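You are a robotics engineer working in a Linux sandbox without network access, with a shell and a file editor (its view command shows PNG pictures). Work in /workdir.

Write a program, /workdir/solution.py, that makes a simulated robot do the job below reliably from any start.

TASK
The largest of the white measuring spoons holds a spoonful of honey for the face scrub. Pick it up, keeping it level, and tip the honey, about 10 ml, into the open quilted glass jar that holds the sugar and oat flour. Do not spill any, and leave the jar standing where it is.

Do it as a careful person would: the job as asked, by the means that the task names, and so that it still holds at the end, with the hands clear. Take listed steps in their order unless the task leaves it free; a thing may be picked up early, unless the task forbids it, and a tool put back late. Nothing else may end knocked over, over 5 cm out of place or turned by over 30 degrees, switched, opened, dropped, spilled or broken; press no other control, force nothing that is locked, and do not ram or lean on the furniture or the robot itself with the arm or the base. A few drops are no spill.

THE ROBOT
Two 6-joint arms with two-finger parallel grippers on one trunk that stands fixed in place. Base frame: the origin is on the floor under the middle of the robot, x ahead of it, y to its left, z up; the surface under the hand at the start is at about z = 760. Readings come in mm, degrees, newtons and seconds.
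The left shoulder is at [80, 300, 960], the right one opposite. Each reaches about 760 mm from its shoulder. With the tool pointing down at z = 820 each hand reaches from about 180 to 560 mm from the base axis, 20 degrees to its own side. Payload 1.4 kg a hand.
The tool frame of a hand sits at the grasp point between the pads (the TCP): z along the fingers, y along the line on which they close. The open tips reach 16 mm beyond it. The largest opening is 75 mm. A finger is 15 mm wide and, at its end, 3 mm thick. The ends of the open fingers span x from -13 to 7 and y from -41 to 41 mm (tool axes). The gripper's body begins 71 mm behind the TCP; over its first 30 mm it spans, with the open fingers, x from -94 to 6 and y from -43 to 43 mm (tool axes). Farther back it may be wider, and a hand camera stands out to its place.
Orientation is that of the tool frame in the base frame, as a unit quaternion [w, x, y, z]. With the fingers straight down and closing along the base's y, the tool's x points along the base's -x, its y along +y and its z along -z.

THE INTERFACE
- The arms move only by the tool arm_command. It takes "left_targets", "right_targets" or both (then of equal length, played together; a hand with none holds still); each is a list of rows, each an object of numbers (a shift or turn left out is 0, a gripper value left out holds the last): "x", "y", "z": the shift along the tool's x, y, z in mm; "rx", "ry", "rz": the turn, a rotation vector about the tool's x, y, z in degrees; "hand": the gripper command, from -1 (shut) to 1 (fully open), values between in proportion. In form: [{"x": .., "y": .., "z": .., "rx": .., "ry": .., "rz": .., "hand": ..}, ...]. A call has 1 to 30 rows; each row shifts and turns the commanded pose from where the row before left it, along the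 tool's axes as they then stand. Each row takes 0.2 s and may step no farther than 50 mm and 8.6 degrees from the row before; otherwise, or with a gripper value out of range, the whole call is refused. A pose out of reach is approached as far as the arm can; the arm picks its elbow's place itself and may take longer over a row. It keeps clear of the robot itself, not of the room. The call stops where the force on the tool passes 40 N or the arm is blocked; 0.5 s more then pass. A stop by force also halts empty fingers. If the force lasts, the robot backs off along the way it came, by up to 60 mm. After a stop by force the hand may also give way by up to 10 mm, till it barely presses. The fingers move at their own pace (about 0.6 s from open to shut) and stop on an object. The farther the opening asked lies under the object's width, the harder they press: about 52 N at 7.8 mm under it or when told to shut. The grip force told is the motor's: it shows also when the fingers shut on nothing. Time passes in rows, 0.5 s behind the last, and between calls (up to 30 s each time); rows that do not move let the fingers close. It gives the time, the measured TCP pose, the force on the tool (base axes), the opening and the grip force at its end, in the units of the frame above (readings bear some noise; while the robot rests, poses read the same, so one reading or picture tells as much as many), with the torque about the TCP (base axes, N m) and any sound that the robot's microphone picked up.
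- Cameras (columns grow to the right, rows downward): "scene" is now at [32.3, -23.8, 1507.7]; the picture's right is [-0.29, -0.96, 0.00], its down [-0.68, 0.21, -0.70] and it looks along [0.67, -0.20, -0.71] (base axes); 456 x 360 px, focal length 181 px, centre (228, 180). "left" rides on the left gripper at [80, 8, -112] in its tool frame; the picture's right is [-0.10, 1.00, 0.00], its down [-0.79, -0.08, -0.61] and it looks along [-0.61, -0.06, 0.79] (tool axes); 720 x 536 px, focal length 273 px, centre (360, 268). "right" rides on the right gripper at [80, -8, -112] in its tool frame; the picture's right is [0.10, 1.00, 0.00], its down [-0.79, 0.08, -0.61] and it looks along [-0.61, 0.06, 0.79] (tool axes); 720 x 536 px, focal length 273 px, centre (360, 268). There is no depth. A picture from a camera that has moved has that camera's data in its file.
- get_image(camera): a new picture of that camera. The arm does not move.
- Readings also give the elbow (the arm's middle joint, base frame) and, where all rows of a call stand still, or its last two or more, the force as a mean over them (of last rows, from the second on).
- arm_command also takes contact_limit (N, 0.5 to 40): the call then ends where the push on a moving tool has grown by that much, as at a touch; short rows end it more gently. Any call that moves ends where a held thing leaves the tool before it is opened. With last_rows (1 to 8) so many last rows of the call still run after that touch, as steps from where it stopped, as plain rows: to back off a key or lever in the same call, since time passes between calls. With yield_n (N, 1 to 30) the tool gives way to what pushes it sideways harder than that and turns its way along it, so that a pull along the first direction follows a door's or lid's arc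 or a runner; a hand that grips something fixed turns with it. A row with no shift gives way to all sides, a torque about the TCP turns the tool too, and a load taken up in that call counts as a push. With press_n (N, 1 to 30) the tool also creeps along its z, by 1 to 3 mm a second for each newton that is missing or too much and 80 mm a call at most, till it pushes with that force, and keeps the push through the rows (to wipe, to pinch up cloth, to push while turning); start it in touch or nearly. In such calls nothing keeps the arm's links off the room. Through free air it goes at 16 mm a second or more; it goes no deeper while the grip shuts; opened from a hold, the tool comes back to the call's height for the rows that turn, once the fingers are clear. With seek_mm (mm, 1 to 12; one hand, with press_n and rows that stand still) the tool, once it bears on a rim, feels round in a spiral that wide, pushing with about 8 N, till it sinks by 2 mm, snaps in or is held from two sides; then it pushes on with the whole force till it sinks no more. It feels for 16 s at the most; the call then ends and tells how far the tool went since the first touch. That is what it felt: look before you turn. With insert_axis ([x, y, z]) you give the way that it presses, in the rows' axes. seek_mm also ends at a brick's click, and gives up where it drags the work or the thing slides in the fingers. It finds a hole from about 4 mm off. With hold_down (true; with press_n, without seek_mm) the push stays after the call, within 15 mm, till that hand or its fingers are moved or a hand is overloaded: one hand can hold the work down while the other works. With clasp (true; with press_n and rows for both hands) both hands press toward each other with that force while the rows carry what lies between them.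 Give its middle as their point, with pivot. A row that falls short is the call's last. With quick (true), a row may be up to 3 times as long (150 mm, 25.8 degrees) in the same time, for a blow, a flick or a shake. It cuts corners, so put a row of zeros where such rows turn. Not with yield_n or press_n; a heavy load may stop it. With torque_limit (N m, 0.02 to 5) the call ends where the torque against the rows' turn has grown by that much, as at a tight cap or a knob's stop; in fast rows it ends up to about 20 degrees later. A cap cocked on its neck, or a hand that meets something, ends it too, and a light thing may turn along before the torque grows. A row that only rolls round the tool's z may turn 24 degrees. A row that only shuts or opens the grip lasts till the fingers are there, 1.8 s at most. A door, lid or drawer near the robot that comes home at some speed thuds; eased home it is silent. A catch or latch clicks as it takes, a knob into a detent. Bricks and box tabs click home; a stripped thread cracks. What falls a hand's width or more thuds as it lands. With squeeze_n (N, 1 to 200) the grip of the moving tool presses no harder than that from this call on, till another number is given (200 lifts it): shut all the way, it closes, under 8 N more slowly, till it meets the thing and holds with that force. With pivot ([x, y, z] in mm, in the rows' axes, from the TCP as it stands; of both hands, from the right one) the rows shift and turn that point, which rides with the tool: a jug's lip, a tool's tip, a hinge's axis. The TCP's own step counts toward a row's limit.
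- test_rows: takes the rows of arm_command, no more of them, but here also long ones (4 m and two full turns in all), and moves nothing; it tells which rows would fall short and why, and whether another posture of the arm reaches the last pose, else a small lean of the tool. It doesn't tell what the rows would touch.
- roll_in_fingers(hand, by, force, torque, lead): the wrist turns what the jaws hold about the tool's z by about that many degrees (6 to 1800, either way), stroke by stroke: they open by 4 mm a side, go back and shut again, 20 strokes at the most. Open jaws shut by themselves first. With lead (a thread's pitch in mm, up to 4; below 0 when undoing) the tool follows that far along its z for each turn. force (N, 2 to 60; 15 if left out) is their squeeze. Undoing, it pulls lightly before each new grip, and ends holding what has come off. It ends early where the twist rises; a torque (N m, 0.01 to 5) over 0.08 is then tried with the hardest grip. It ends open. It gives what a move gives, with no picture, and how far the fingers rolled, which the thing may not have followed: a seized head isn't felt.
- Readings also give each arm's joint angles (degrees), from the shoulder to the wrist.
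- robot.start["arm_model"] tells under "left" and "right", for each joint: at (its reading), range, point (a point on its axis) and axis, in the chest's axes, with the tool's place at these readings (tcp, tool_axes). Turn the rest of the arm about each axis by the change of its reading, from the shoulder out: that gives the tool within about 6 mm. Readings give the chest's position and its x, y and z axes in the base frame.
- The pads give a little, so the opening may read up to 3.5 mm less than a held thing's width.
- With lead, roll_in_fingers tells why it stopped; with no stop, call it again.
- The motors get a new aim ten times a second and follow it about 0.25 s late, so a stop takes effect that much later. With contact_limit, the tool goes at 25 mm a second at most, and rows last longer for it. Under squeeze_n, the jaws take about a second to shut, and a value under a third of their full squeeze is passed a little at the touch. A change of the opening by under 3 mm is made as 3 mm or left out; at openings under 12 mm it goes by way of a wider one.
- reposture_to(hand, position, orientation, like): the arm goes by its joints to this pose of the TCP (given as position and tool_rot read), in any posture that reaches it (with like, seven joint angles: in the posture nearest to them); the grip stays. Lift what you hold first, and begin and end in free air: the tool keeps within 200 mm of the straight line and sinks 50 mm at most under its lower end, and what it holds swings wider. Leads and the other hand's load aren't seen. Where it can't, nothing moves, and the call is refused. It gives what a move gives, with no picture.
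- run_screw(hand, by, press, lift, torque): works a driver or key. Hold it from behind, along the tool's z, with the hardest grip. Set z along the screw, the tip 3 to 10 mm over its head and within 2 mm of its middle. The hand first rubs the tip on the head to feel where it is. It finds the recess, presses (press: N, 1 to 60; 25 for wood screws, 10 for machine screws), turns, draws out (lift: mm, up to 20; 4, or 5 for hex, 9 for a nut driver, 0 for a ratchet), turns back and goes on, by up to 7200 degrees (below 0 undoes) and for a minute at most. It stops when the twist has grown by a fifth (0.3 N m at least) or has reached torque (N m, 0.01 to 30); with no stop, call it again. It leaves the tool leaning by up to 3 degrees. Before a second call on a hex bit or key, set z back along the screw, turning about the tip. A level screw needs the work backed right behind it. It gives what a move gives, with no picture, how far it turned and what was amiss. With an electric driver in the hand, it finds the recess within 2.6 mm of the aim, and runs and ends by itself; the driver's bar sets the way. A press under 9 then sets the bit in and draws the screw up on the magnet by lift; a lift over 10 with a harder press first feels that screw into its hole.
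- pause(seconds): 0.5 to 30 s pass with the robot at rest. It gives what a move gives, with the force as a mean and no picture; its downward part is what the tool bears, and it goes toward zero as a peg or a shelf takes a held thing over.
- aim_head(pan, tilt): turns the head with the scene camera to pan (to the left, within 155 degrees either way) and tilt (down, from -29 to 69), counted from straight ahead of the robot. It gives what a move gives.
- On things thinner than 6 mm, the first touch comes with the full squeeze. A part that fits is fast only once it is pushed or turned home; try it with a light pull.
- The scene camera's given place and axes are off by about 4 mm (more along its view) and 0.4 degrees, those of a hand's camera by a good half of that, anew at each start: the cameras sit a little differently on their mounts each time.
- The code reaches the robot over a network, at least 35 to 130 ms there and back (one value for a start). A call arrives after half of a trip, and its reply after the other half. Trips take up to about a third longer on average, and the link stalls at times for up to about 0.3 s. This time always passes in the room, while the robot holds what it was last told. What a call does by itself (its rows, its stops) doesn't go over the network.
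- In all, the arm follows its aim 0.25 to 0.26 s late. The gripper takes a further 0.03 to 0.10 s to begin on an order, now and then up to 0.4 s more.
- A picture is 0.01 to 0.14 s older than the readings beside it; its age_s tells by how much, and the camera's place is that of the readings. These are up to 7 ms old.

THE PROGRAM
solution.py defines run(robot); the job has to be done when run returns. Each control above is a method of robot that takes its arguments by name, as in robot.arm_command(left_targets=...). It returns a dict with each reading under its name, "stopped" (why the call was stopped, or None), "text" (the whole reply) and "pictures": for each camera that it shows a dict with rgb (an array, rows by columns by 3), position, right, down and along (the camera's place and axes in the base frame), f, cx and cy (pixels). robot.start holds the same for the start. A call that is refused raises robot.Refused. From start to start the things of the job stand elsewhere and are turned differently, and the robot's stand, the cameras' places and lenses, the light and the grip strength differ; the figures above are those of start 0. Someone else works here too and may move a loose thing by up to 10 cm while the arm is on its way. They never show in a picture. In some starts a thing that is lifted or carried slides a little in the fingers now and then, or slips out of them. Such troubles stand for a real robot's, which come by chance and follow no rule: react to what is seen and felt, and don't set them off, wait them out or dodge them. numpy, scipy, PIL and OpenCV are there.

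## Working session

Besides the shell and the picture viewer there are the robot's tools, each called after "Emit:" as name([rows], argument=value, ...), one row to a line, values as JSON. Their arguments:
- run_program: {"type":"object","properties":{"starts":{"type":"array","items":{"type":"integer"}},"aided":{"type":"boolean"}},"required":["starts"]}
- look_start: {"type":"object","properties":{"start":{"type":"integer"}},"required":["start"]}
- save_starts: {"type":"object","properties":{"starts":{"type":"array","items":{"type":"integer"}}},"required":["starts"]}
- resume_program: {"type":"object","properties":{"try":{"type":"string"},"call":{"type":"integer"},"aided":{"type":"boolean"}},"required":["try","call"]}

Start 0 reads:
time_s: 0.0
left_position: [398.5, 299.5, 885.6]
left_tool_rot: [0.004, 0.005, 1.0, 0.004]
left_wrist_force: [-0.7, -1.4, 0.2]
left_moment: [0.01, -0.04, 0.02]
left_finger_gap: 74.9
left_gripper_force: 0.1
left_joint angles: [0.3, 26.6, 0.0, 93.2, 59.8, 90.4, -0.3]
left_elbow: [198.0, 299.1, 1195.8]
right_position: [397.8, -299.6, 884.7]
right_tool_rot: [0.001, -0.005, 1.0, -0.003]
right_wrist_force: [0.3, 0.4, -0.3]
right_moment: [-0.02, 0.0, -0.02]
right_finger_gap: 74.9
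right_gripper_force: 0.1
right_joint angles: [0.3, 26.8, 0.0, 93.3, 59.8, 90.3, -0.2]
right_elbow: [199.0, -298.9, 1196.1]
chest position: [0.2, 0.0, 960.1]
chest axes: [[1.0, 0.0, 0.0], [0.0, 1.0, 0.0], [0.0, 0.0, 1.0]]
head pan, tilt: [-16.9, 45.3]
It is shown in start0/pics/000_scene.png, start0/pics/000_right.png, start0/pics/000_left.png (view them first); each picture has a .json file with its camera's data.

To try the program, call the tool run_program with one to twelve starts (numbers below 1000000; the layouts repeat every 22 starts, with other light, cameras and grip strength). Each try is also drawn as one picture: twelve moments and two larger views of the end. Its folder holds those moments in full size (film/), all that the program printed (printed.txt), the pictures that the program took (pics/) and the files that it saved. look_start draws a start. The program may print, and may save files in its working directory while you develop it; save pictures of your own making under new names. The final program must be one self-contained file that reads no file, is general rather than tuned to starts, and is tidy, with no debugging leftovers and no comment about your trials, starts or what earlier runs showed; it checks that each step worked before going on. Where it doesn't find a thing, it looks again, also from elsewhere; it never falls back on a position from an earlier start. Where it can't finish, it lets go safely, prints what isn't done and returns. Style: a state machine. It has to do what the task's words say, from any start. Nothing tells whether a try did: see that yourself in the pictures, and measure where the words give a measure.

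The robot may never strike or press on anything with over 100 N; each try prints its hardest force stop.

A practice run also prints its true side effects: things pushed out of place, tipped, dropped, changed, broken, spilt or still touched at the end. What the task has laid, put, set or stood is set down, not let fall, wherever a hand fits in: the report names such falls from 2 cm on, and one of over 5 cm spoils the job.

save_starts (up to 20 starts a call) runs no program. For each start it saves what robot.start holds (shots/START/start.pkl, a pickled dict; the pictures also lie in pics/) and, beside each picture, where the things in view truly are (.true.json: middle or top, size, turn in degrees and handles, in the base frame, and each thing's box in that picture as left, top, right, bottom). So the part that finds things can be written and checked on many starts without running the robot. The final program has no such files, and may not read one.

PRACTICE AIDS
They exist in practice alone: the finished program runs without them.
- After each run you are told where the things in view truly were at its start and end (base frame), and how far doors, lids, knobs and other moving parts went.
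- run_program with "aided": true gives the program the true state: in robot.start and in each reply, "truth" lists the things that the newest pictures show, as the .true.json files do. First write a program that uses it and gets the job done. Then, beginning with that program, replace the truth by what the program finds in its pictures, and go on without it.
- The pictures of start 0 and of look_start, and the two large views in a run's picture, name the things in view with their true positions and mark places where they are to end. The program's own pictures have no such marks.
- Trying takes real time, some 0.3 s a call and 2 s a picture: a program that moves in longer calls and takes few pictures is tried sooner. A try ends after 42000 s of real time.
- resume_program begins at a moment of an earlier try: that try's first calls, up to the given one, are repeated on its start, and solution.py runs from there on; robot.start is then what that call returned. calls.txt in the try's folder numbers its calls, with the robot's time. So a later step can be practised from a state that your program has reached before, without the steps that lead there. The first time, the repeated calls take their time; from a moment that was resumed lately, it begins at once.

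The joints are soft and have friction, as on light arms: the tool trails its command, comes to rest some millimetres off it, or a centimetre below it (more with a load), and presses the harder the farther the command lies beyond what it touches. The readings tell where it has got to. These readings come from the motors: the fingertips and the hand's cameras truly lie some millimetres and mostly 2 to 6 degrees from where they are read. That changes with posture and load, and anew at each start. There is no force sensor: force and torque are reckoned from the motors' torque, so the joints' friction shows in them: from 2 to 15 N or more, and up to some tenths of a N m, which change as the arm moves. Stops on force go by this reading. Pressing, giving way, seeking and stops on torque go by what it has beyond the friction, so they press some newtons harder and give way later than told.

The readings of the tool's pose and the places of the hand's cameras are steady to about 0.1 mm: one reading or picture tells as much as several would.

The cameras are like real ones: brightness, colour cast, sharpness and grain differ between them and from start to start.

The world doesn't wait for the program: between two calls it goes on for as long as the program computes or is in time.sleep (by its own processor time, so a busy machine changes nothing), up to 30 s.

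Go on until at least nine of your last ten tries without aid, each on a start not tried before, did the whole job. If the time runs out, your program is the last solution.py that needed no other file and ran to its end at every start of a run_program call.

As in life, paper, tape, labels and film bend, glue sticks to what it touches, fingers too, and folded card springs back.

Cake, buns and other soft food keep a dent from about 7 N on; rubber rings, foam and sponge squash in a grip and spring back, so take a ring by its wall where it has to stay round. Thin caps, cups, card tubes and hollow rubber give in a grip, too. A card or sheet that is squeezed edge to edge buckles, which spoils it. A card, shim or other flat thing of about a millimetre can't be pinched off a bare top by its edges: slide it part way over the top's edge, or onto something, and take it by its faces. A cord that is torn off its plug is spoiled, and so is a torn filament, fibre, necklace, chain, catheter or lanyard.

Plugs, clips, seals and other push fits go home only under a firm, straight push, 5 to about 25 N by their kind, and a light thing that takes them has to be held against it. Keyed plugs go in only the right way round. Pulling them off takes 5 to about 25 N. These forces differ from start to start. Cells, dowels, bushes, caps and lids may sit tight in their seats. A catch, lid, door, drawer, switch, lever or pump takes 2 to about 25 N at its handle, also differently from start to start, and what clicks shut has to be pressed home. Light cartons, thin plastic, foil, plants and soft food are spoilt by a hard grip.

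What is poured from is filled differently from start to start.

```bash
cd /workdir && ls -laR . | head -50 && cat start0/pics/*.json
```

```text
.:
total 16
drwxr-xr-x  4 agent agent 4096 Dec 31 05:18 .
drwxr-xr-x 22 root  root  4096 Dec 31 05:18 ..
drwxr-xr-x  2 agent agent 4096 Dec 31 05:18 pics
drwxr-xr-x  3 agent agent 4096 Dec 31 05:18 start0

./pics:
total 8
drwxr-xr-x 2 agent agent 4096 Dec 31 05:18 .
drwxr-xr-x 4 agent agent 4096 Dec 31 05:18 ..

./start0:
total 12
drwxr-xr-x 3 agent agent 4096 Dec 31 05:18 .
drwxr-xr-x 4 agent agent 4096 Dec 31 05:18 ..
drwxr-xr-x 2 agent agent 4096 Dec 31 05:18 pics

./start0/pics:
total 1228
drwxr-xr-x 2 agent agent   4096 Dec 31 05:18 .
drwxr-xr-x 3 agent agent   4096 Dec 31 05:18 ..
-rw-r--r-- 1 agent agent    196 Jan  1  1970 000_left.json
-rw-r--r-- 1 agent agent 482827 Jan  1  1970 000_left.png
-rw-r--r-- 1 agent agent    196 Jan  1  1970 000_right.json
-rw-r--r-- 1 agent agent 498653 Jan  1  1970 000_right.png
-rw-r--r-- 1 agent agent    195 Jan  1  1970 000_scene.json
-rw-r--r-- 1 agent agent 251231 Jan  1  1970 000_scene.png
{"position": [317.9, 308.5, 998.0], "right": [0.1077, 0.9942, 0.0059], "down": [0.7817, -0.0883, 0.6175], "along": [0.6144, -0.0619, -0.7866], "f": 272.7, "cx": 360.0, "cy": 268.0, "age_s": 0.026}{"position": [318.8, -308.7, 996.4], "right": [-0.1059, 0.9943, -0.0072], "down": [0.7848, 0.0881, 0.6134], "along": [0.6106, 0.0594, -0.7897], "f": 272.7, "cx": 360.0, "cy": 268.0, "age_s": 0.02}{"position": [32.3, -23.8, 1507.7], "right": [-0.2913, -0.9566, 0.0], "down": [-0.6805, 0.2072, -0.7028], "along": [0.6723, -0.2047, -0.7114], "f": 181.1, "cx": 228.0, "cy": 180.0, "age_s": 0.03}
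```

View /workdir/start0/pics/000_scene.png

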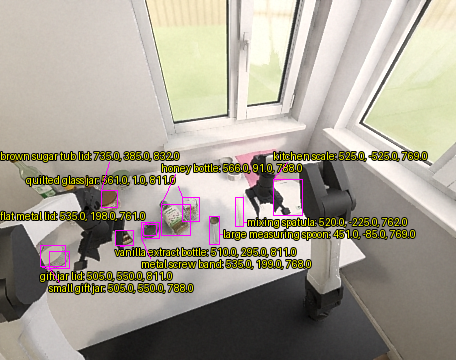

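View /workdir/start0/pics/000_right.png

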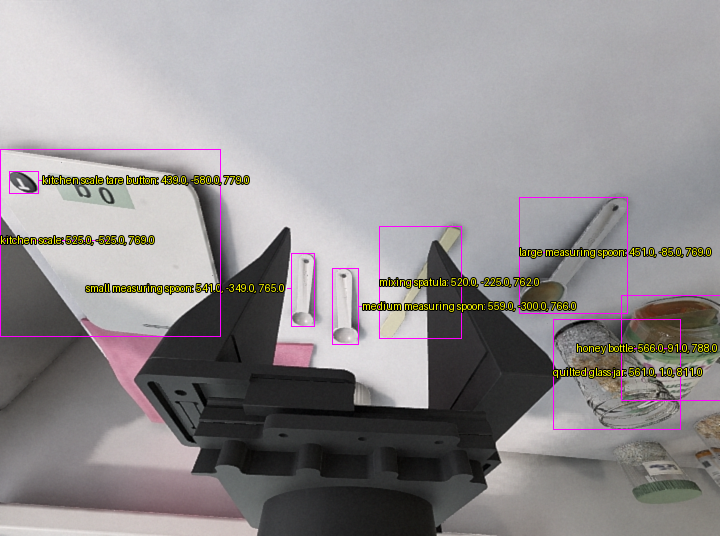

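View /workdir/start0/pics/000_left.png

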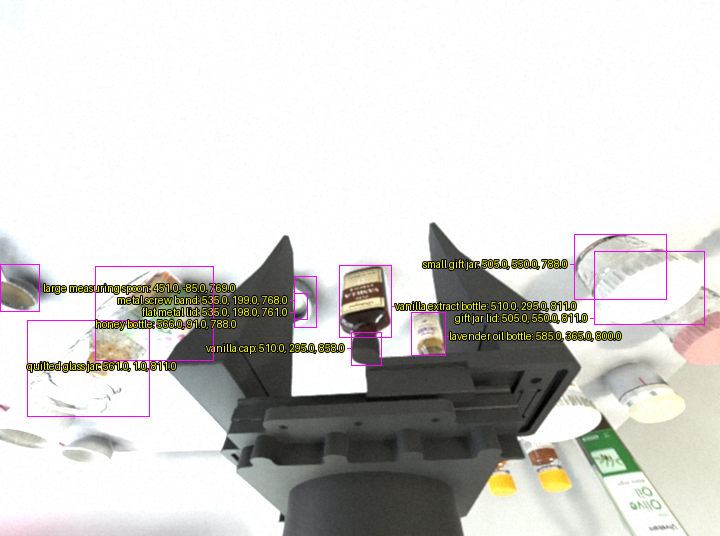

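Emit:
save_starts(starts=[0,1,2,3,4,5,6,7,8,9,10,11,12,13,14,15,16,17,18,19])

```text
shots/0: start.pkl, pics/000_scene.true.json, pics/000_right.true.json, pics/000_left.true.json
shots/1: start.pkl, pics/000_scene.true.json, pics/000_right.true.json, pics/000_left.true.json
shots/2: start.pkl, pics/000_scene.true.json, pics/000_right.true.json, pics/000_left.true.json
shots/3: start.pkl, pics/000_scene.true.json, pics/000_right.true.json, pics/000_left.true.json
shots/4: start.pkl, pics/000_scene.true.json, pics/000_right.true.json, pics/000_left.true.json
shots/5: start.pkl, pics/000_scene.true.json, pics/000_right.true.json, pics/000_left.true.json
shots/6: start.pkl, pics/000_scene.true.json, pics/000_right.true.json, pics/000_left.true.json
shots/7: start.pkl, pics/000_scene.true.json, pics/000_right.true.json, pics/000_left.true.json
shots/8: start.pkl, pics/000_scene.true.json, pics/000_right.true.json, pics/000_left.true.json
shots/9: start.pkl, pics/000_scene.true.json, pics/000_right.true.json, pics/000_left.true.json
shots/10: start.pkl, pics/000_scene.true.json, pics/000_right.true.json, pics/000_left.true.json
shots/11: start.pkl, pics/000_scene.true.json, pics/000_right.true.json, pics/000_left.true.json
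shots/12: start.pkl, pics/000_scene.true.json, pics/000_right.true.json, pics/000_left.true.json
shots/13: start.pkl, pics/000_scene.true.json, pics/000_right.true.json, pics/000_left.true.json
shots/14: start.pkl, pics/000_scene.true.json, pics/000_right.true.json, pics/000_left.true.json
shots/15: start.pkl, pics/000_scene.true.json, pics/000_right.true.json, pics/000_left.true.json
shots/16: start.pkl, pics/000_scene.true.json, pics/000_right.true.json, pics/000_left.true.json
shots/17: start.pkl, pics/000_scene.true.json, pics/000_right.true.json, pics/000_left.true.json
shots/18: start.pkl, pics/000_scene.true.json, pics/000_right.true.json, pics/000_left.true.json
shots/19: start.pkl, pics/000_scene.true.json, pics/000_right.true.json, pics/000_left.true.json
```

```bash
cd /workdir && ls -R shots/0 && cat shots/0/pics/000_right.true.json; echo; cat shots/0/pics/000_scene.true.json; python3 -c "
import pickle
d=pickle.load(open('shots/0/start.pkl','rb'))
for k,v in d.items():
    if k!='pictures': print(k,':',v)
for k,v in d['pictures'].items(): print(k,{a:(b if a!='rgb' else b.shape) for a,b in v.items()})
"; nproc; free -g; python3 -V; pip list 2>/dev/null
```

```text
shots/0:
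pics
start.pkl

shots/0/pics:
000_left.json
000_left.png
000_left.true.json
000_right.json
000_right.png
000_right.true.json
000_scene.json
000_scene.png
000_scene.true.json
{"time_s": 0.0, "things": [{"name": "large measuring spoon", "centre": [451.0, -85.0, 769.0], "size": [134.0, 46.0, 18.0], "yaw": -10.0, "tilt": 0, "foot_top_z": [760.0, 778.0], "box": [519, 197, 627, 313]}, {"name": "quilted glass jar", "centre": [561.0, 1.0, 811.0], "size": [66.0, 66.0, 101.0], "yaw": -90.0, "tilt": 0, "foot_top_z": [760.0, 861.0], "box": [553, 319, 680, 429]}, {"name": "vanilla cap", "centre": [510.0, 295.0, 858.0], "size": [24.0, 24.0, 15.0], "yaw": -78.0, "tilt": 0, "foot_top_z": [850.0, 865.0]}, {"name": "vanilla extract bottle", "centre": [510.0, 295.0, 811.0], "size": [46.0, 25.0, 102.0], "yaw": -78.0, "tilt": 0, "foot_top_z": [760.0, 862.0]}, {"name": "mixing spatula", "centre": [520.0, -225.0, 762.0], "size": [175.0, 21.0, 5.0], "yaw": -12.0, "tilt": 0, "foot_top_z": [760.0, 765.0], "box": [379, 226, 461, 338]}, {"name": "small measuring spoon", "centre": [541.0, -349.0, 765.0], "size": [106.0, 27.0, 10.0], "yaw": -2.0, "tilt": 0, "foot_top_z": [760.0, 770.0], "box": [291, 253, 314, 326]}, {"name": "medium measuring spoon", "centre": [559.0, -300.0, 766.0], "size": [116.0, 33.0, 12.0], "yaw": 7.0, "tilt": 0, "foot_top_z": [760.0, 772.0], "box": [332, 268, 358, 344]}, {"name": "metal screw band", "centre": [535.0, 199.0, 768.0], "size": [73.0, 73.0, 16.0], "yaw": -60.0, "tilt": 0, "foot_top_z": [760.0, 776.0]}, {"name": "flat metal lid", "centre": [535.0, 198.0, 761.0], "size": [68.0, 68.0, 2.0], "yaw": -76.0, "tilt": 0, "foot_top_z": [760.0, 762.0]}, {"name": "lavender oil bottle", "centre": [585.0, 365.0, 800.0], "size": [32.0, 32.0, 80.0], "yaw": -80.0, "tilt": 0, "foot_top_z":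 [760.0, 840.0]}, {"name": "honey bottle", "centre": [566.0, 91.0, 788.0], "size": [76.0, 56.0, 178.0], "yaw": -66.0, "tilt": 90, "foot_top_z": [760.0, 816.0], "box": [621, 295, 720, 400]}, {"name": "gift jar lid", "centre": [505.0, 550.0, 811.0], "size": [74.0, 74.0, 16.0], "yaw": -90.0, "tilt": 0, "foot_top_z": [803.0, 819.0]}, {"name": "kitchen scale", "centre": [525.0, -525.0, 769.0], "size": [170.0, 220.0, 18.0], "yaw": -90.0, "tilt": 0, "foot_top_z": [760.0, 778.0], "box": [0, 149, 220, 336]}, {"name": "small gift jar", "centre": [505.0, 550.0, 788.0], "size": [66.0, 66.0, 56.0], "yaw": -90.0, "tilt": 0, "foot_top_z": [760.0, 816.0]}, {"name": "kitchen scale tare button", "centre": [439.0, -580.0, 779.0], "handles": [[439.0, -580.0, 781.0]], "moves": "slides", "axis": [0.0, 0.0, -1.0], "now": -0.0, "shut_open": [0.0, 2.0], "box": [9, 171, 38, 193]}, {"name": "brown sugar tub lid", "centre": [735.0, 385.0, 832.0], "size": [96.0, 96.0, 14.0], "yaw": -76.0, "tilt": 0, "foot_top_z": [825.0, 839.0]}]}
{"time_s": 0.0, "things": [{"name": "large measuring spoon", "centre": [451.0, -85.0, 769.0], "size": [134.0, 46.0, 18.0], "yaw": -10.0, "tilt": 0, "foot_top_z": [760.0, 778.0], "box": [209, 216, 219, 244]}, {"name": "quilted glass jar", "centre": [561.0, 1.0, 811.0], "size": [66.0, 66.0, 101.0], "yaw": -90.0, "tilt": 0, "foot_top_z": [760.0, 861.0], "box": [182, 197, 199, 221]}, {"name": "vanilla cap", "centre": [510.0, 295.0, 858.0], "size": [24.0, 24.0, 15.0], "yaw": -78.0, "tilt": 0, "foot_top_z": [850.0, 865.0]}, {"name": "vanilla extract bottle", "centre": [510.0, 295.0, 811.0], "size": [46.0, 25.0, 102.0], "yaw": -78.0, "tilt": 0, "foot_top_z": [760.0, 862.0], "box": [115, 230, 133, 245]}, {"name": "mixing spatula", "centre": [520.0, -225.0, 762.0], "size": [175.0,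 21.0, 5.0], "yaw": -12.0, "tilt": 0, "foot_top_z": [760.0, 765.0], "box": [235, 197, 243, 226]}, {"name": "small measuring spoon", "centre": [541.0, -349.0, 765.0], "size": [106.0, 27.0, 10.0], "yaw": -2.0, "tilt": 0, "foot_top_z": [760.0, 770.0]}, {"name": "medium measuring spoon", "centre": [559.0, -300.0, 766.0], "size": [116.0, 33.0, 12.0], "yaw": 7.0, "tilt": 0, "foot_top_z": [760.0, 772.0]}, {"name": "metal screw band", "centre": [535.0, 199.0, 768.0], "size": [73.0, 73.0, 16.0], "yaw": -60.0, "tilt": 0, "foot_top_z": [760.0, 776.0], "box": [141, 222, 159, 238]}, {"name": "flat metal lid", "centre": [535.0, 198.0, 761.0], "size": [68.0, 68.0, 2.0], "yaw": -76.0, "tilt": 0, "foot_top_z": [760.0, 762.0], "box": [143, 224, 156, 235]}, {"name": "lavender oil bottle", "centre": [585.0, 365.0, 800.0], "size": [32.0, 32.0, 80.0], "yaw": -80.0, "tilt": 0, "foot_top_z": [760.0, 840.0]}, {"name": "honey bottle", "centre": [566.0, 91.0, 788.0], "size": [76.0, 56.0, 178.0], "yaw": -66.0, "tilt": 90, "foot_top_z": [760.0, 816.0], "box": [161, 204, 190, 235]}, {"name": "gift jar lid", "centre": [505.0, 550.0, 811.0], "size": [74.0, 74.0, 16.0], "yaw": -90.0, "tilt": 0, "foot_top_z": [803.0, 819.0], "box": [40, 245, 65, 266]}, {"name": "kitchen scale", "centre": [525.0, -525.0, 769.0], "size": [170.0, 220.0, 18.0], "yaw": -90.0, "tilt": 0, "foot_top_z": [760.0, 778.0], "box": [273, 179, 302, 215]}, {"name": "small gift jar", "centre": [505.0, 550.0, 788.0], "size": [66.0, 66.0, 56.0], "yaw": -90.0, "tilt": 0, "foot_top_z": [760.0, 816.0], "box": [49, 251, 69, 268]}, {"name": "kitchen scale tare button", "centre": [439.0, -580.0, 779.0], "handles": [[439.0, -580.0, 781.0]], "moves": "slides", "axis": [0.0, 0.0, -1.0], "now": -0.0, "shut_open": [0.0, 2.0]}, {"name": "brown sugar tub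 lid", "centre": [735.0, 385.0, 832.0], "size": [96.0, 96.0, 14.0], "yaw": -76.0, "tilt": 0, "foot_top_z": [825.0, 839.0], "box": [101, 190, 117, 207]}]}stopped : None
text : time_s: 0.0
left_position: [398.5, 299.5, 885.6]
left_tool_rot: [0.004, 0.005, 1.0, 0.004]
left_wrist_force: [-0.7, -1.4, 0.2]
left_moment: [0.01, -0.04, 0.02]
left_finger_gap: 74.9
left_gripper_force: 0.1
left_joint angles: [0.3, 26.6, 0.0, 93.2, 59.8, 90.4, -0.3]
left_elbow: [198.0, 299.1, 1195.8]
right_position: [397.8, -299.6, 884.7]
right_tool_rot: [0.001, -0.005, 1.0, -0.003]
right_wrist_force: [0.3, 0.4, -0.3]
right_moment: [-0.02, 0.0, -0.02]
right_finger_gap: 74.9
right_gripper_force: 0.1
right_joint angles: [0.3, 26.8, 0.0, 93.3, 59.8, 90.3, -0.2]
right_elbow: [199.0, -298.9, 1196.1]
chest position: [0.2, 0.0, 960.1]
chest axes: [[1.0, 0.0, 0.0], [0.0, 1.0, 0.0], [0.0, 0.0, 1.0]]
head pan, tilt: [-16.9, 45.3]
time_s : 0.0
left_position : [398.5, 299.5, 885.6]
left_tool_rot : [0.004, 0.005, 1.0, 0.004]
left_wrist_force : [-0.7, -1.4, 0.2]
left_moment : [0.01, -0.04, 0.02]
left_finger_gap : 74.9
left_gripper_force : 0.1
left_joint angles : [0.3, 26.6, 0.0, 93.2, 59.8, 90.4, -0.3]
left_elbow : [198.0, 299.1, 1195.8]
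right_position : [397.8, -299.6, 884.7]
right_tool_rot : [0.001, -0.005, 1.0, -0.003]
right_wrist_force : [0.3, 0.4, -0.3]
right_moment : [-0.02, 0.0, -0.02]
right_finger_gap : 74.9
right_gripper_force : 0.1
right_joint angles : [0.3, 26.8, 0.0, 93.3, 59.8, 90.3, -0.2]
right_elbow : [199.0, -298.9, 1196.1]
chest position : [0.2, 0.0, 960.1]
chest axes : [[1.0, 0.0, 0.0], [0.0, 1.0, 0.0], [0.0, 0.0, 1.0]]
head pan, tilt : [-16.9, 45.3]
arm_model : {'left': {'at': [0.29, 26.62, 0.0, 93.18, 59.78, 90.37, -0.29], 'range': [[-148.0, 173.0], [-88.0, 118.0], [0.0, 0.0], [2.0, 175.0], [-88.0, 88.0], [2.0, 178.0], [-118.0, 118.0]], 'point': [[60.0, 300.0, -40.9], [80.0, 299.9, 0.0], [80.0, 299.9, 0.0], [198.3, 299.3, 236.0], [440.7, 298.1, 166.4], [480.8, 297.9, 92.7], [441.5, 298.3, 57.1]], 'axis': [[0.0, 0.0, -1.0], [0.005, 1.0, 0.0], [0.0, 0.0, 0.0], [0.005, 1.0, 0.0], [0.005, 1.0, 0.0], [1.0, -0.005, 0.0075], [-0.0076, -0.0064, 1.0]], 'slides': [False, False, False, False, False, False, False], 'tcp': [398.5, 299.6, -74.3], 'tool_axes': [[-0.9999, 0.01, -0.0075], [0.0099, 0.9999, 0.0065], [0.0076, 0.0064, -1.0]]}, 'right': {'at': [0.27, 26.79, 0.0, 93.27, 59.8, 90.34, -0.23], 'range': [[-148.0, 173.0], [-88.0, 118.0], [0.0, 0.0], [2.0, 175.0], [-88.0, 88.0], [2.0, 178.0], [-118.0, 118.0]], 'point': [[60.0, -300.0, -40.9], [80.0, -299.9, 0.0], [80.0, -299.9, 0.0], [199.0, -299.3, 235.7], [441.1, -298.2, 164.9], [480.8, -298.1, 91.0], [441.4, -298.4, 55.6]], 'axis': [[0.0, 0.0, 1.0], [-0.0046, 1.0, 0.0], [0.0, 0.0, 0.0], [-0.0046, 1.0, 0.0], [-0.0046, 1.0, 0.0], [-1.0, -0.0046, -0.0026], [0.0026, -0.0059, -1.0]], 'slides': [False, False, False, False, False, False, False], 'tcp': [397.7, -299.6, -75.5], 'tool_axes': [[-1.0, -0.0087, -0.0025], [-0.0087, 0.9999, -0.0059], [0.0026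, -0.0059, -1.0]]}}
scene {'position': array([  32.3,  -23.8, 1507.7]), 'right': array([-0.2913, -0.9566,  0.    ]), 'down': array([-0.6805,  0.2072, -0.7028]), 'along': array([ 0.6723, -0.2047, -0.7114]), 'f': 181.1, 'cx': 228.0, 'cy': 180.0, 'age_s': 0.03, 'rgb': (360, 456, 3)}
right {'position': array([ 318.8, -308.7,  996.4]), 'right': array([-0.1059,  0.9943, -0.0072]), 'down': array([0.7848, 0.0881, 0.6134]), 'along': array([ 0.6106,  0.0594, -0.7897]), 'f': 272.7, 'cx': 360.0, 'cy': 268.0, 'age_s': 0.02, 'rgb': (536, 720, 3)}
left {'position': array([317.9, 308.5, 998. ]), 'right': array([0.1077, 0.9942, 0.0059]), 'down': array([ 0.7817, -0.0883,  0.6175]), 'along': array([ 0.6144, -0.0619, -0.7866]), 'f': 272.7, 'cx': 360.0, 'cy': 268.0, 'age_s': 0.026, 'rgb': (536, 720, 3)}
2
               total        used        free      shared  buff/cache   available
Mem:               3           0           3           0           0           3
Swap:              0           0           0
Python 3.13.15
```

Emit:
save_starts(starts=[20,21])

```text
shots/20: start.pkl, pics/000_scene.true.json, pics/000_right.true.json, pics/000_left.true.json
shots/21: start.pkl, pics/000_scene.true.json, pics/000_right.true.json, pics/000_left.true.json
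```

```bash
cd /workdir && cat > lay.py <<'E'
import json,pickle,numpy as np
for s in range(22):
    T={}
    for c in ('scene','left','right'):
        for t in json.load(open(f'shots/{s}/pics/000_{c}.true.json'))['things']: T[t['name']]=t
    d=pickle.load(open(f'shots/{s}/start.pkl','rb'))
    sp=T['large measuring spoon'];j=T['quilted glass jar'];h=T.get('honey bottle')
    print(s,'spoon',sp['centre'],sp['size'],sp['yaw'],'jar',j['centre'],j['size'],'honey',h and (h['centre'],h['yaw'],h['tilt']),d['head pan, tilt'],d['left_position'],d['right_position'],d['chest position'],[round(d['pictures'][c]['f']) for c in ('scene','left','right')])
E
python3 lay.py; python3 -c "
import cv2,scipy,numpy,PIL;print(cv2.__version__,scipy.__version__,numpy.__version__,PIL.__version__)
import importlib
for m in ['torch','sklearn','matplotlib','skimage','numba','mujoco','jax']:
    try: importlib.import_module(m);print(m,'ok')
    except Exception as e: print(m,'no')
"; which gcc g++ cc
```

```text
0 spoon [451.0, -85.0, 769.0] [134.0, 46.0, 18.0] -10.0 jar [561.0, 1.0, 811.0] [66.0, 66.0, 101.0] honey ([566.0, 91.0, 788.0], -66.0, 90) [-16.9, 45.3] [398.5, 299.5, 885.6] [397.8, -299.6, 884.7] [0.2, 0.0, 960.1] [181, 273, 273]
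1 spoon [675.0, -145.0, 769.0] [134.0, 46.0, 18.0] -133.0 jar [561.0, -49.0, 811.0] [66.0, 66.0, 101.0] honey None [-28.5, 52.5] [397.0, 301.6, 885.5] [396.7, -300.4, 884.7] [0.1, -0.0, 959.8] [195, 273, 273]
2 spoon [537.0, -147.0, 769.0] [134.0, 46.0, 18.0] 3.0 jar [561.0, -49.0, 811.0] [66.0, 66.0, 101.0] honey ([566.0, 41.0, 788.0], -66.0, 90) [-25.7, 58.2] [397.4, 302.9, 885.8] [396.9, -300.8, 884.7] [-0.1, 0.1, 960.1] [217, 273, 273]
3 spoon [635.0, -71.0, 769.0] [134.0, 46.0, 18.0] -155.0 jar [511.0, 1.0, 811.0] [66.0, 66.0, 101.0] honey ([516.0, 91.0, 788.0], -66.0, 90) [-22.5, 56.7] [397.4, 300.9, 885.1] [397.4, -302.4, 884.4] [0.1, 0.0, 960.0] [173, 273, 273]
4 spoon [690.0, -70.0, 769.0] [134.0, 46.0, 18.0] 126.0 jar [513.0, -85.0, 811.0] [66.0, 66.0, 101.0] honey ([566.0, 141.0, 788.0], -66.0, 90) [-6.2, 59.2] [397.7, 297.2, 885.3] [398.5, -303.3, 884.5] [0.1, 0.0, 959.9] [230, 273, 273]
5 spoon [655.0, -138.0, 769.0] [134.0, 46.0, 18.0] 99.0 jar [455.0, -138.0, 811.0] [66.0, 66.0, 101.0] honey ([566.0, 41.0, 788.0], -66.0, 90) [-17.0, 54.0] [399.5, 299.5, 885.5] [398.2, -299.3, 884.5] [0.1, 0.1, 959.8] [233, 273, 273]
6 spoon [647.0, -7.0, 769.0] [134.0, 46.0, 18.0] 137.0 jar [511.0, 51.0, 811.0] [66.0, 66.0, 101.0] honey ([516.0, 141.0, 788.0], -66.0, 90) [-12.6, 62.8] [397.1, 302.2, 885.6] [397.1, -299.8, 884.7] [-0.1, 0.1, 960.1] [173, 273, 273]
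7 spoon [531.0, -122.0, 769.0] [134.0, 46.0, 18.0] -39.0 jar [561.0, 1.0, 811.0] [66.0, 66.0, 101.0] honey ([566.0, 91.0, 788.0], -66.0, 90) [-16.4, 46.8] [397.7, 300.4, 885.3] [398.5, -302.6, 884.5] [0.1, -0.1, 959.8] [224, 273, 273]
8 spoon [653.0, -70.0, 769.0] [134.0, 46.0, 18.0] -148.0 jar [611.0, 51.0, 811.0] [66.0, 66.0, 101.0] honey ([616.0, 141.0, 788.0], -66.0, 90) [14.3, 58.2] [397.3, 300.9, 885.9] [397.5, -299.6, 884.6] [-0.1, -0.1, 959.9] [200, 273, 273]
9 spoon [498.0, -93.0, 769.0] [134.0, 46.0, 18.0] -6.0 jar [665.0, -70.0, 811.0] [66.0, 66.0, 101.0] honey ([616.0, 91.0, 788.0], -66.0, 90) [-4.3, 53.8] [396.3, 300.7, 885.0] [397.7, -300.0, 884.7] [-0.3, -0.1, 959.9] [181, 273, 273]
10 spoon [670.0, -202.0, 769.0] [134.0, 46.0, 18.0] -144.0 jar [511.0, -49.0, 811.0] [66.0, 66.0, 101.0] honey ([516.0, 41.0, 788.0], -66.0, 90) [-24.0, 56.3] [397.4, 298.9, 885.7] [397.6, -300.8, 884.5] [0.1, -0.1, 960.0] [216, 273, 273]
11 spoon [657.0, -156.0, 769.0] [134.0, 46.0, 18.0] -87.0 jar [561.0, -49.0, 811.0] [66.0, 66.0, 101.0] honey ([566.0, 41.0, 788.0], -66.0, 90) [-23.2, 56.5] [399.0, 300.6, 884.3] [398.5, -299.2, 884.1] [-0.1, 0.1, 960.0] [170, 273, 273]
12 spoon [643.0, -74.0, 769.0] [134.0, 46.0, 18.0] 154.0 jar [523.0, 8.0, 811.0] [66.0, 66.0, 101.0] honey ([566.0, 141.0, 788.0], -66.0, 90) [-12.4, 44.9] [399.0, 300.4, 885.1] [397.2, -301.2, 884.3] [-0.1, -0.1, 960.1] [194, 273, 273]
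13 spoon [689.0, -164.0, 769.0] [134.0, 46.0, 18.0] -174.0 jar [561.0, 1.0, 811.0] [66.0, 66.0, 101.0] honey ([566.0, 91.0, 788.0], -66.0, 90) [1.8, 41.7] [396.0, 300.3, 885.2] [397.7, -300.6, 884.6] [-0.2, -0.0, 959.9] [211, 273, 273]
14 spoon [508.0, -116.0, 769.0] [134.0, 46.0, 18.0] 18.0 jar [511.0, 1.0, 811.0] [66.0, 66.0, 101.0] honey ([516.0, 91.0, 788.0], -66.0, 90) [-16.7, 54.6] [394.0, 298.3, 891.4] [394.8, -299.6, 884.6] [-0.1, 0.1, 960.1] [197, 273, 273]
15 spoon [695.0, -164.0, 769.0] [134.0, 46.0, 18.0] 29.0 jar [501.0, -41.0, 811.0] [66.0, 66.0, 101.0] honey ([566.0, 91.0, 788.0], -66.0, 90) [-7.6, 61.6] [396.7, 300.3, 885.0] [398.5, -299.5, 884.5] [0.0, 0.1, 960.0] [182, 273, 273]
16 spoon [745.0, -114.0, 769.0] [134.0, 46.0, 18.0] -163.0 jar [569.0, -41.0, 811.0] [66.0, 66.0, 101.0] honey ([616.0, 141.0, 788.0], -66.0, 90) [14.2, 51.0] [397.1, 302.5, 884.6] [399.4, -299.5, 884.4] [0.1, 0.0, 959.9] [172, 273, 273]
17 spoon [618.0, -96.0, 769.0] [134.0, 46.0, 18.0] 19.0 jar [454.0, -40.0, 811.0] [66.0, 66.0, 101.0] honey ([566.0, 91.0, 788.0], -66.0, 90) [-0.6, 48.5] [397.3, 297.3, 885.8] [398.2, -300.8, 884.6] [-0.1, -0.0, 960.0] [233, 273, 273]
18 spoon [637.0, -134.0, 769.0] [134.0, 46.0, 18.0] 12.0 jar [432.0, -49.0, 811.0] [66.0, 66.0, 101.0] honey ([566.0, 91.0, 788.0], -66.0, 90) [-6.5, 46.9] [396.5, 302.4, 885.7] [398.3, -300.7, 884.7] [-0.0, -0.0, 960.0] [225, 273, 273]
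19 spoon [518.0, -147.0, 769.0] [134.0, 46.0, 18.0] -3.0 jar [561.0, -49.0, 811.0] [66.0, 66.0, 101.0] honey ([566.0, 41.0, 788.0], -66.0, 90) [3.4, 59.3] [397.7, 299.9, 885.3] [397.0, -299.2, 884.2] [0.1, 0.1, 960.2] [194, 273, 273]
20 spoon [657.0, -65.0, 769.0] [134.0, 46.0, 18.0] -122.0 jar [438.0, -21.0, 811.0] [66.0, 66.0, 101.0] honey ([516.0, 141.0, 788.0], -66.0, 90) [-7.2, 63.6] [398.3, 302.9, 885.0] [396.6, -302.8, 884.2] [-0.0, 0.2, 959.9] [206, 273, 273]
21 spoon [469.0, -110.0, 769.0] [134.0, 46.0, 18.0] -41.0 jar [511.0, 1.0, 811.0] [66.0, 66.0, 101.0] honey ([516.0, 91.0, 788.0], -66.0, 90) [-26.5, 52.7] [396.9, 300.2, 885.4] [398.1, -301.4, 884.7] [-0.0, 0.0, 959.9] [222, 273, 273]
4.12.0 1.16.1 2.3.5 12.3.0
torch no
sklearn no
matplotlib no
skimage no
numba no
mujoco ok
jax nowhich: no gcc in (/usr/local/sbin:/usr/local/bin:/usr/sbin:/usr/bin:/sbin:/bin)
which: no g++ in (/usr/local/sbin:/usr/local/bin:/usr/sbin:/usr/bin:/sbin:/bin)
which: no cc in (/usr/local/sbin:/usr/local/bin:/usr/sbin:/usr/bin:/sbin:/bin)
```

```bash
cd /workdir && mkdir -p v && cat > mont.py <<'E'
import sys,cv2,numpy as np
def mont(files,out,cols=2,scale=1.0,crop=None,labels=None):
    ims=[]
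    for i,f in enumerate(files):
        im=cv2.imread(f) if isinstance(f,str) else f
        if crop: im=im[crop[1]:crop[3],crop[0]:crop[2]]
        im=cv2.resize(im,None,fx=scale,fy=scale,interpolation=cv2.INTER_CUBIC if scale>1 else cv2.INTER_AREA)
        lab=labels[i] if labels else (f[-32:] if isinstance(f,str) else str(i))
        cv2.putText(im,lab,(4,14),0,0.45,(0,0,255),1)
        ims.append(im)
    h=max(i.shape[0] for i in ims);w=max(i.shape[1] for i in ims)
    rows=(len(ims)+cols-1)//cols
    M=np.zeros((rows*h,cols*w,3),np.uint8)
    for k,i in enumerate(ims): M[k//cols*h:k//cols*h+i.shape[0],k%cols*w:k%cols*w+i.shape[1]]=i
    cv2.imwrite(out,M)
E
python3 -c "
from mont import *
mont([f'shots/{s}/pics/000_right.png' for s in range(1,7)],'v/a.png',2)
mont([f'shots/{s}/pics/000_scene.png' for s in range(0,12)],'v/b.png',3)
"
```

```text
(no output)
```

View /workdir/v/a.png

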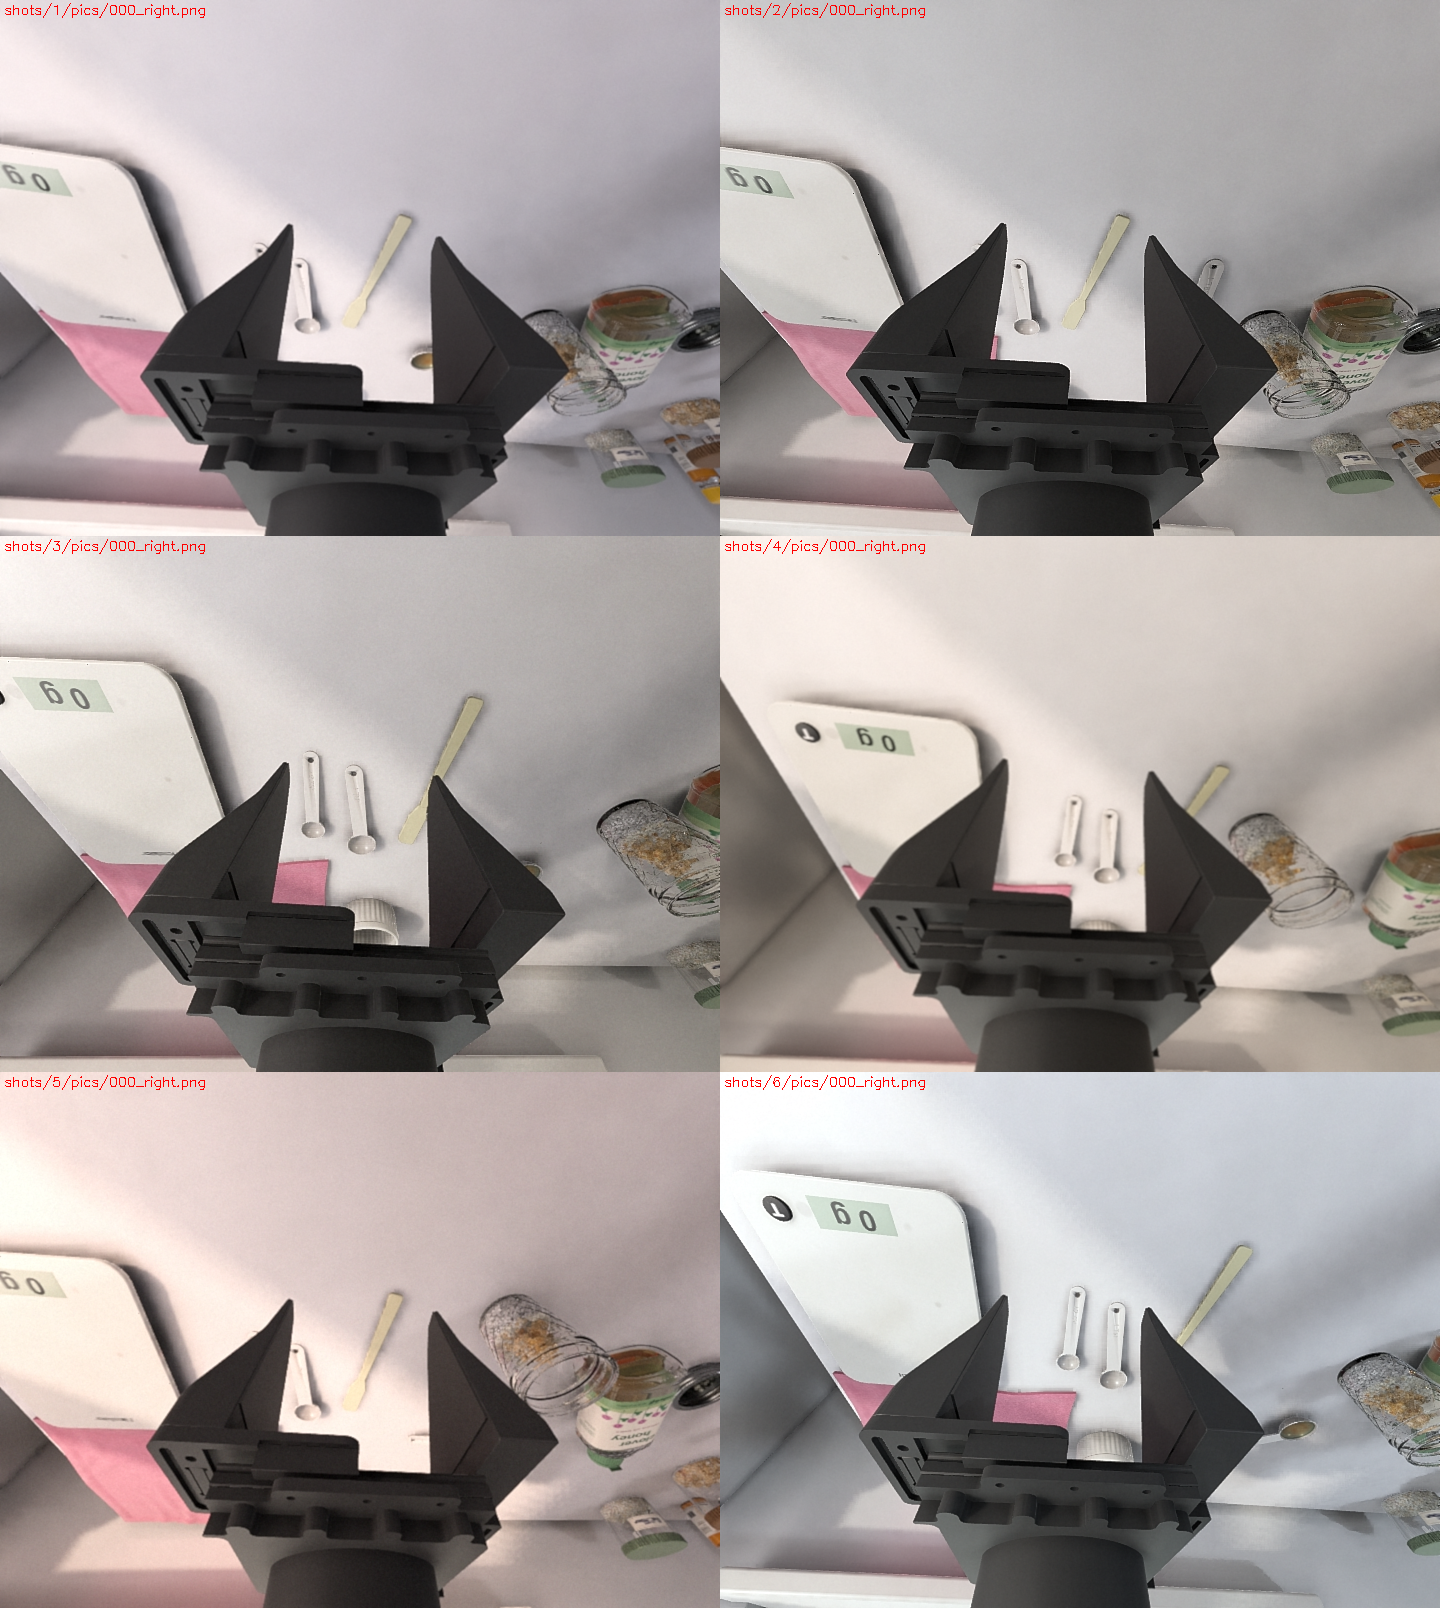

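View /workdir/v/b.png

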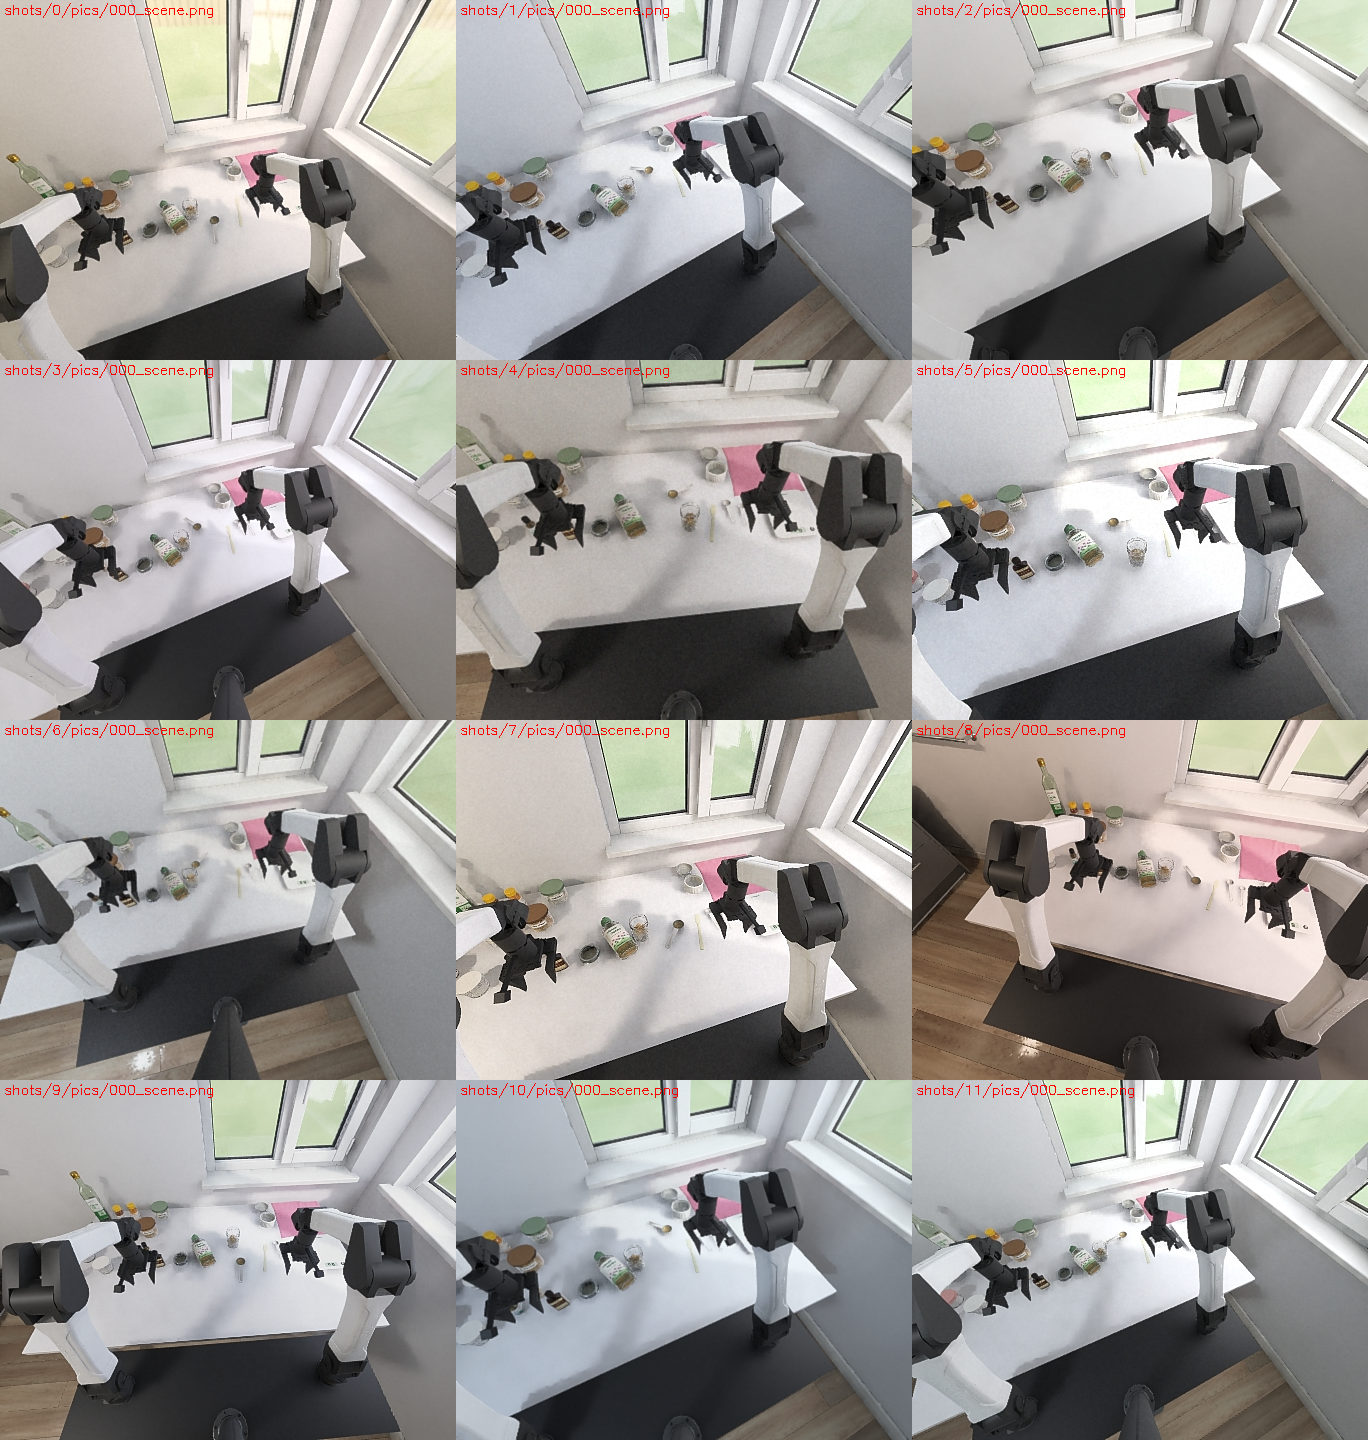

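```bash
cd /workdir && cat > solution.py <<'E'
import numpy as np, pickle
from scipy.spatial.transform import Rotation as Rot
def quatR(q): return Rot.from_quat([q[1],q[2],q[3],q[0]]).as_matrix()
DOWN=np.diag([-1.,1,-1])
def Rz(a): return Rot.from_euler('z',a,degrees=True).as_matrix()
def Ry(a): return Rot.from_euler('y',a,degrees=True).as_matrix()
def Rx(a): return Rot.from_euler('x',a,degrees=True).as_matrix()
def run(robot):
    r=robot.start
    print([k for k in r.keys()])
    print(r['truth'] if 'truth' in r else None)
    st={h:[np.array(r[h+'_position']),quatR(r[h+'_tool_rot'])] for h in('left','right')}
    log=[]
    def go(h,p,R,hand=None,**kw):
        p0,R0=st[h]; p=np.array(p,float)
        rv=Rot.from_matrix(R0.T@R).as_rotvec()
        n=int(max(1,np.ceil(np.linalg.norm(p-p0)/25),np.ceil(np.degrees(np.linalg.norm(rv))/6)))
        rows=[];Rc=R0
        for i in range(n):
            d=Rc.T@(p-p0)/n; w=np.degrees(rv)/n
            row=dict(x=d[0],y=d[1],z=d[2],rx=w[0],ry=w[1],rz=w[2])
            if hand is not None: row['hand']=hand
            rows.append({k:float(v) for k,v in row.items()}); Rc=Rc@Rot.from_rotvec(rv/n).as_matrix()
        r=robot.arm_command(**{h+'_targets':rows},**kw)
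        st[h]=[p,R]
        pm=np.array(r[h+'_position']);Rm=quatR(r[h+'_tool_rot'])
        print(h,'t',r['time_s'],'err',(pm-p).round(1),np.degrees(Rot.from_matrix(Rm@R.T).as_rotvec()).round(1),r[h+'_joint angles'],r[h+'_wrist_force'],r['stopped'],list(r['pictures'].keys()))
        return r
    def pic(c):
        r=robot.get_image(camera=c); log.append(r); return r
    r=go('right',[400,-300,950],DOWN); print(r['text'])
    for i in range(3): go('right',[400,-300,950],DOWN)
    r=pic('right');print(r['text'],r.keys())
    go('right',[380,-80,950],DOWN);pic('right')
    go('right',[420,-80,950],Ry(25)@DOWN);pic('right')
    go('right',[440,-83,860],Rz(-10)@DOWN);pic('right')
    go('right',[440,-83,810],Rz(-10)@DOWN);pic('right')
    go('right',[500,-93,820],Rz(-10)@DOWN);pic('right')
    go('right',[440,-83,830],Rz(-10)@DOWN,hand=-1);pic('right')
    go('left',[330,130,900],Rz(-70)@DOWN);pic('left')
    go('right',[440,-150,900],Rz(80)@DOWN,hand=1)
    go('right',[440,-150,800],Rz(80)@DOWN,hand=1);pic('right');pic('left')
    go('right',[440,-110,805],Rz(80)@DOWN,hand=1);pic('right')
    go('right',[340,-110,900],Rz(0)@DOWN,hand=1)
    go('left',[340,100,900],Rz(-90)@Ry(-20)@DOWN);pic('left')
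    robot.aim_head(pan=-10,tilt=60);pic('scene')
    pickle.dump(log,open('log.pkl','wb'))
E
```

```text
(no output)
```

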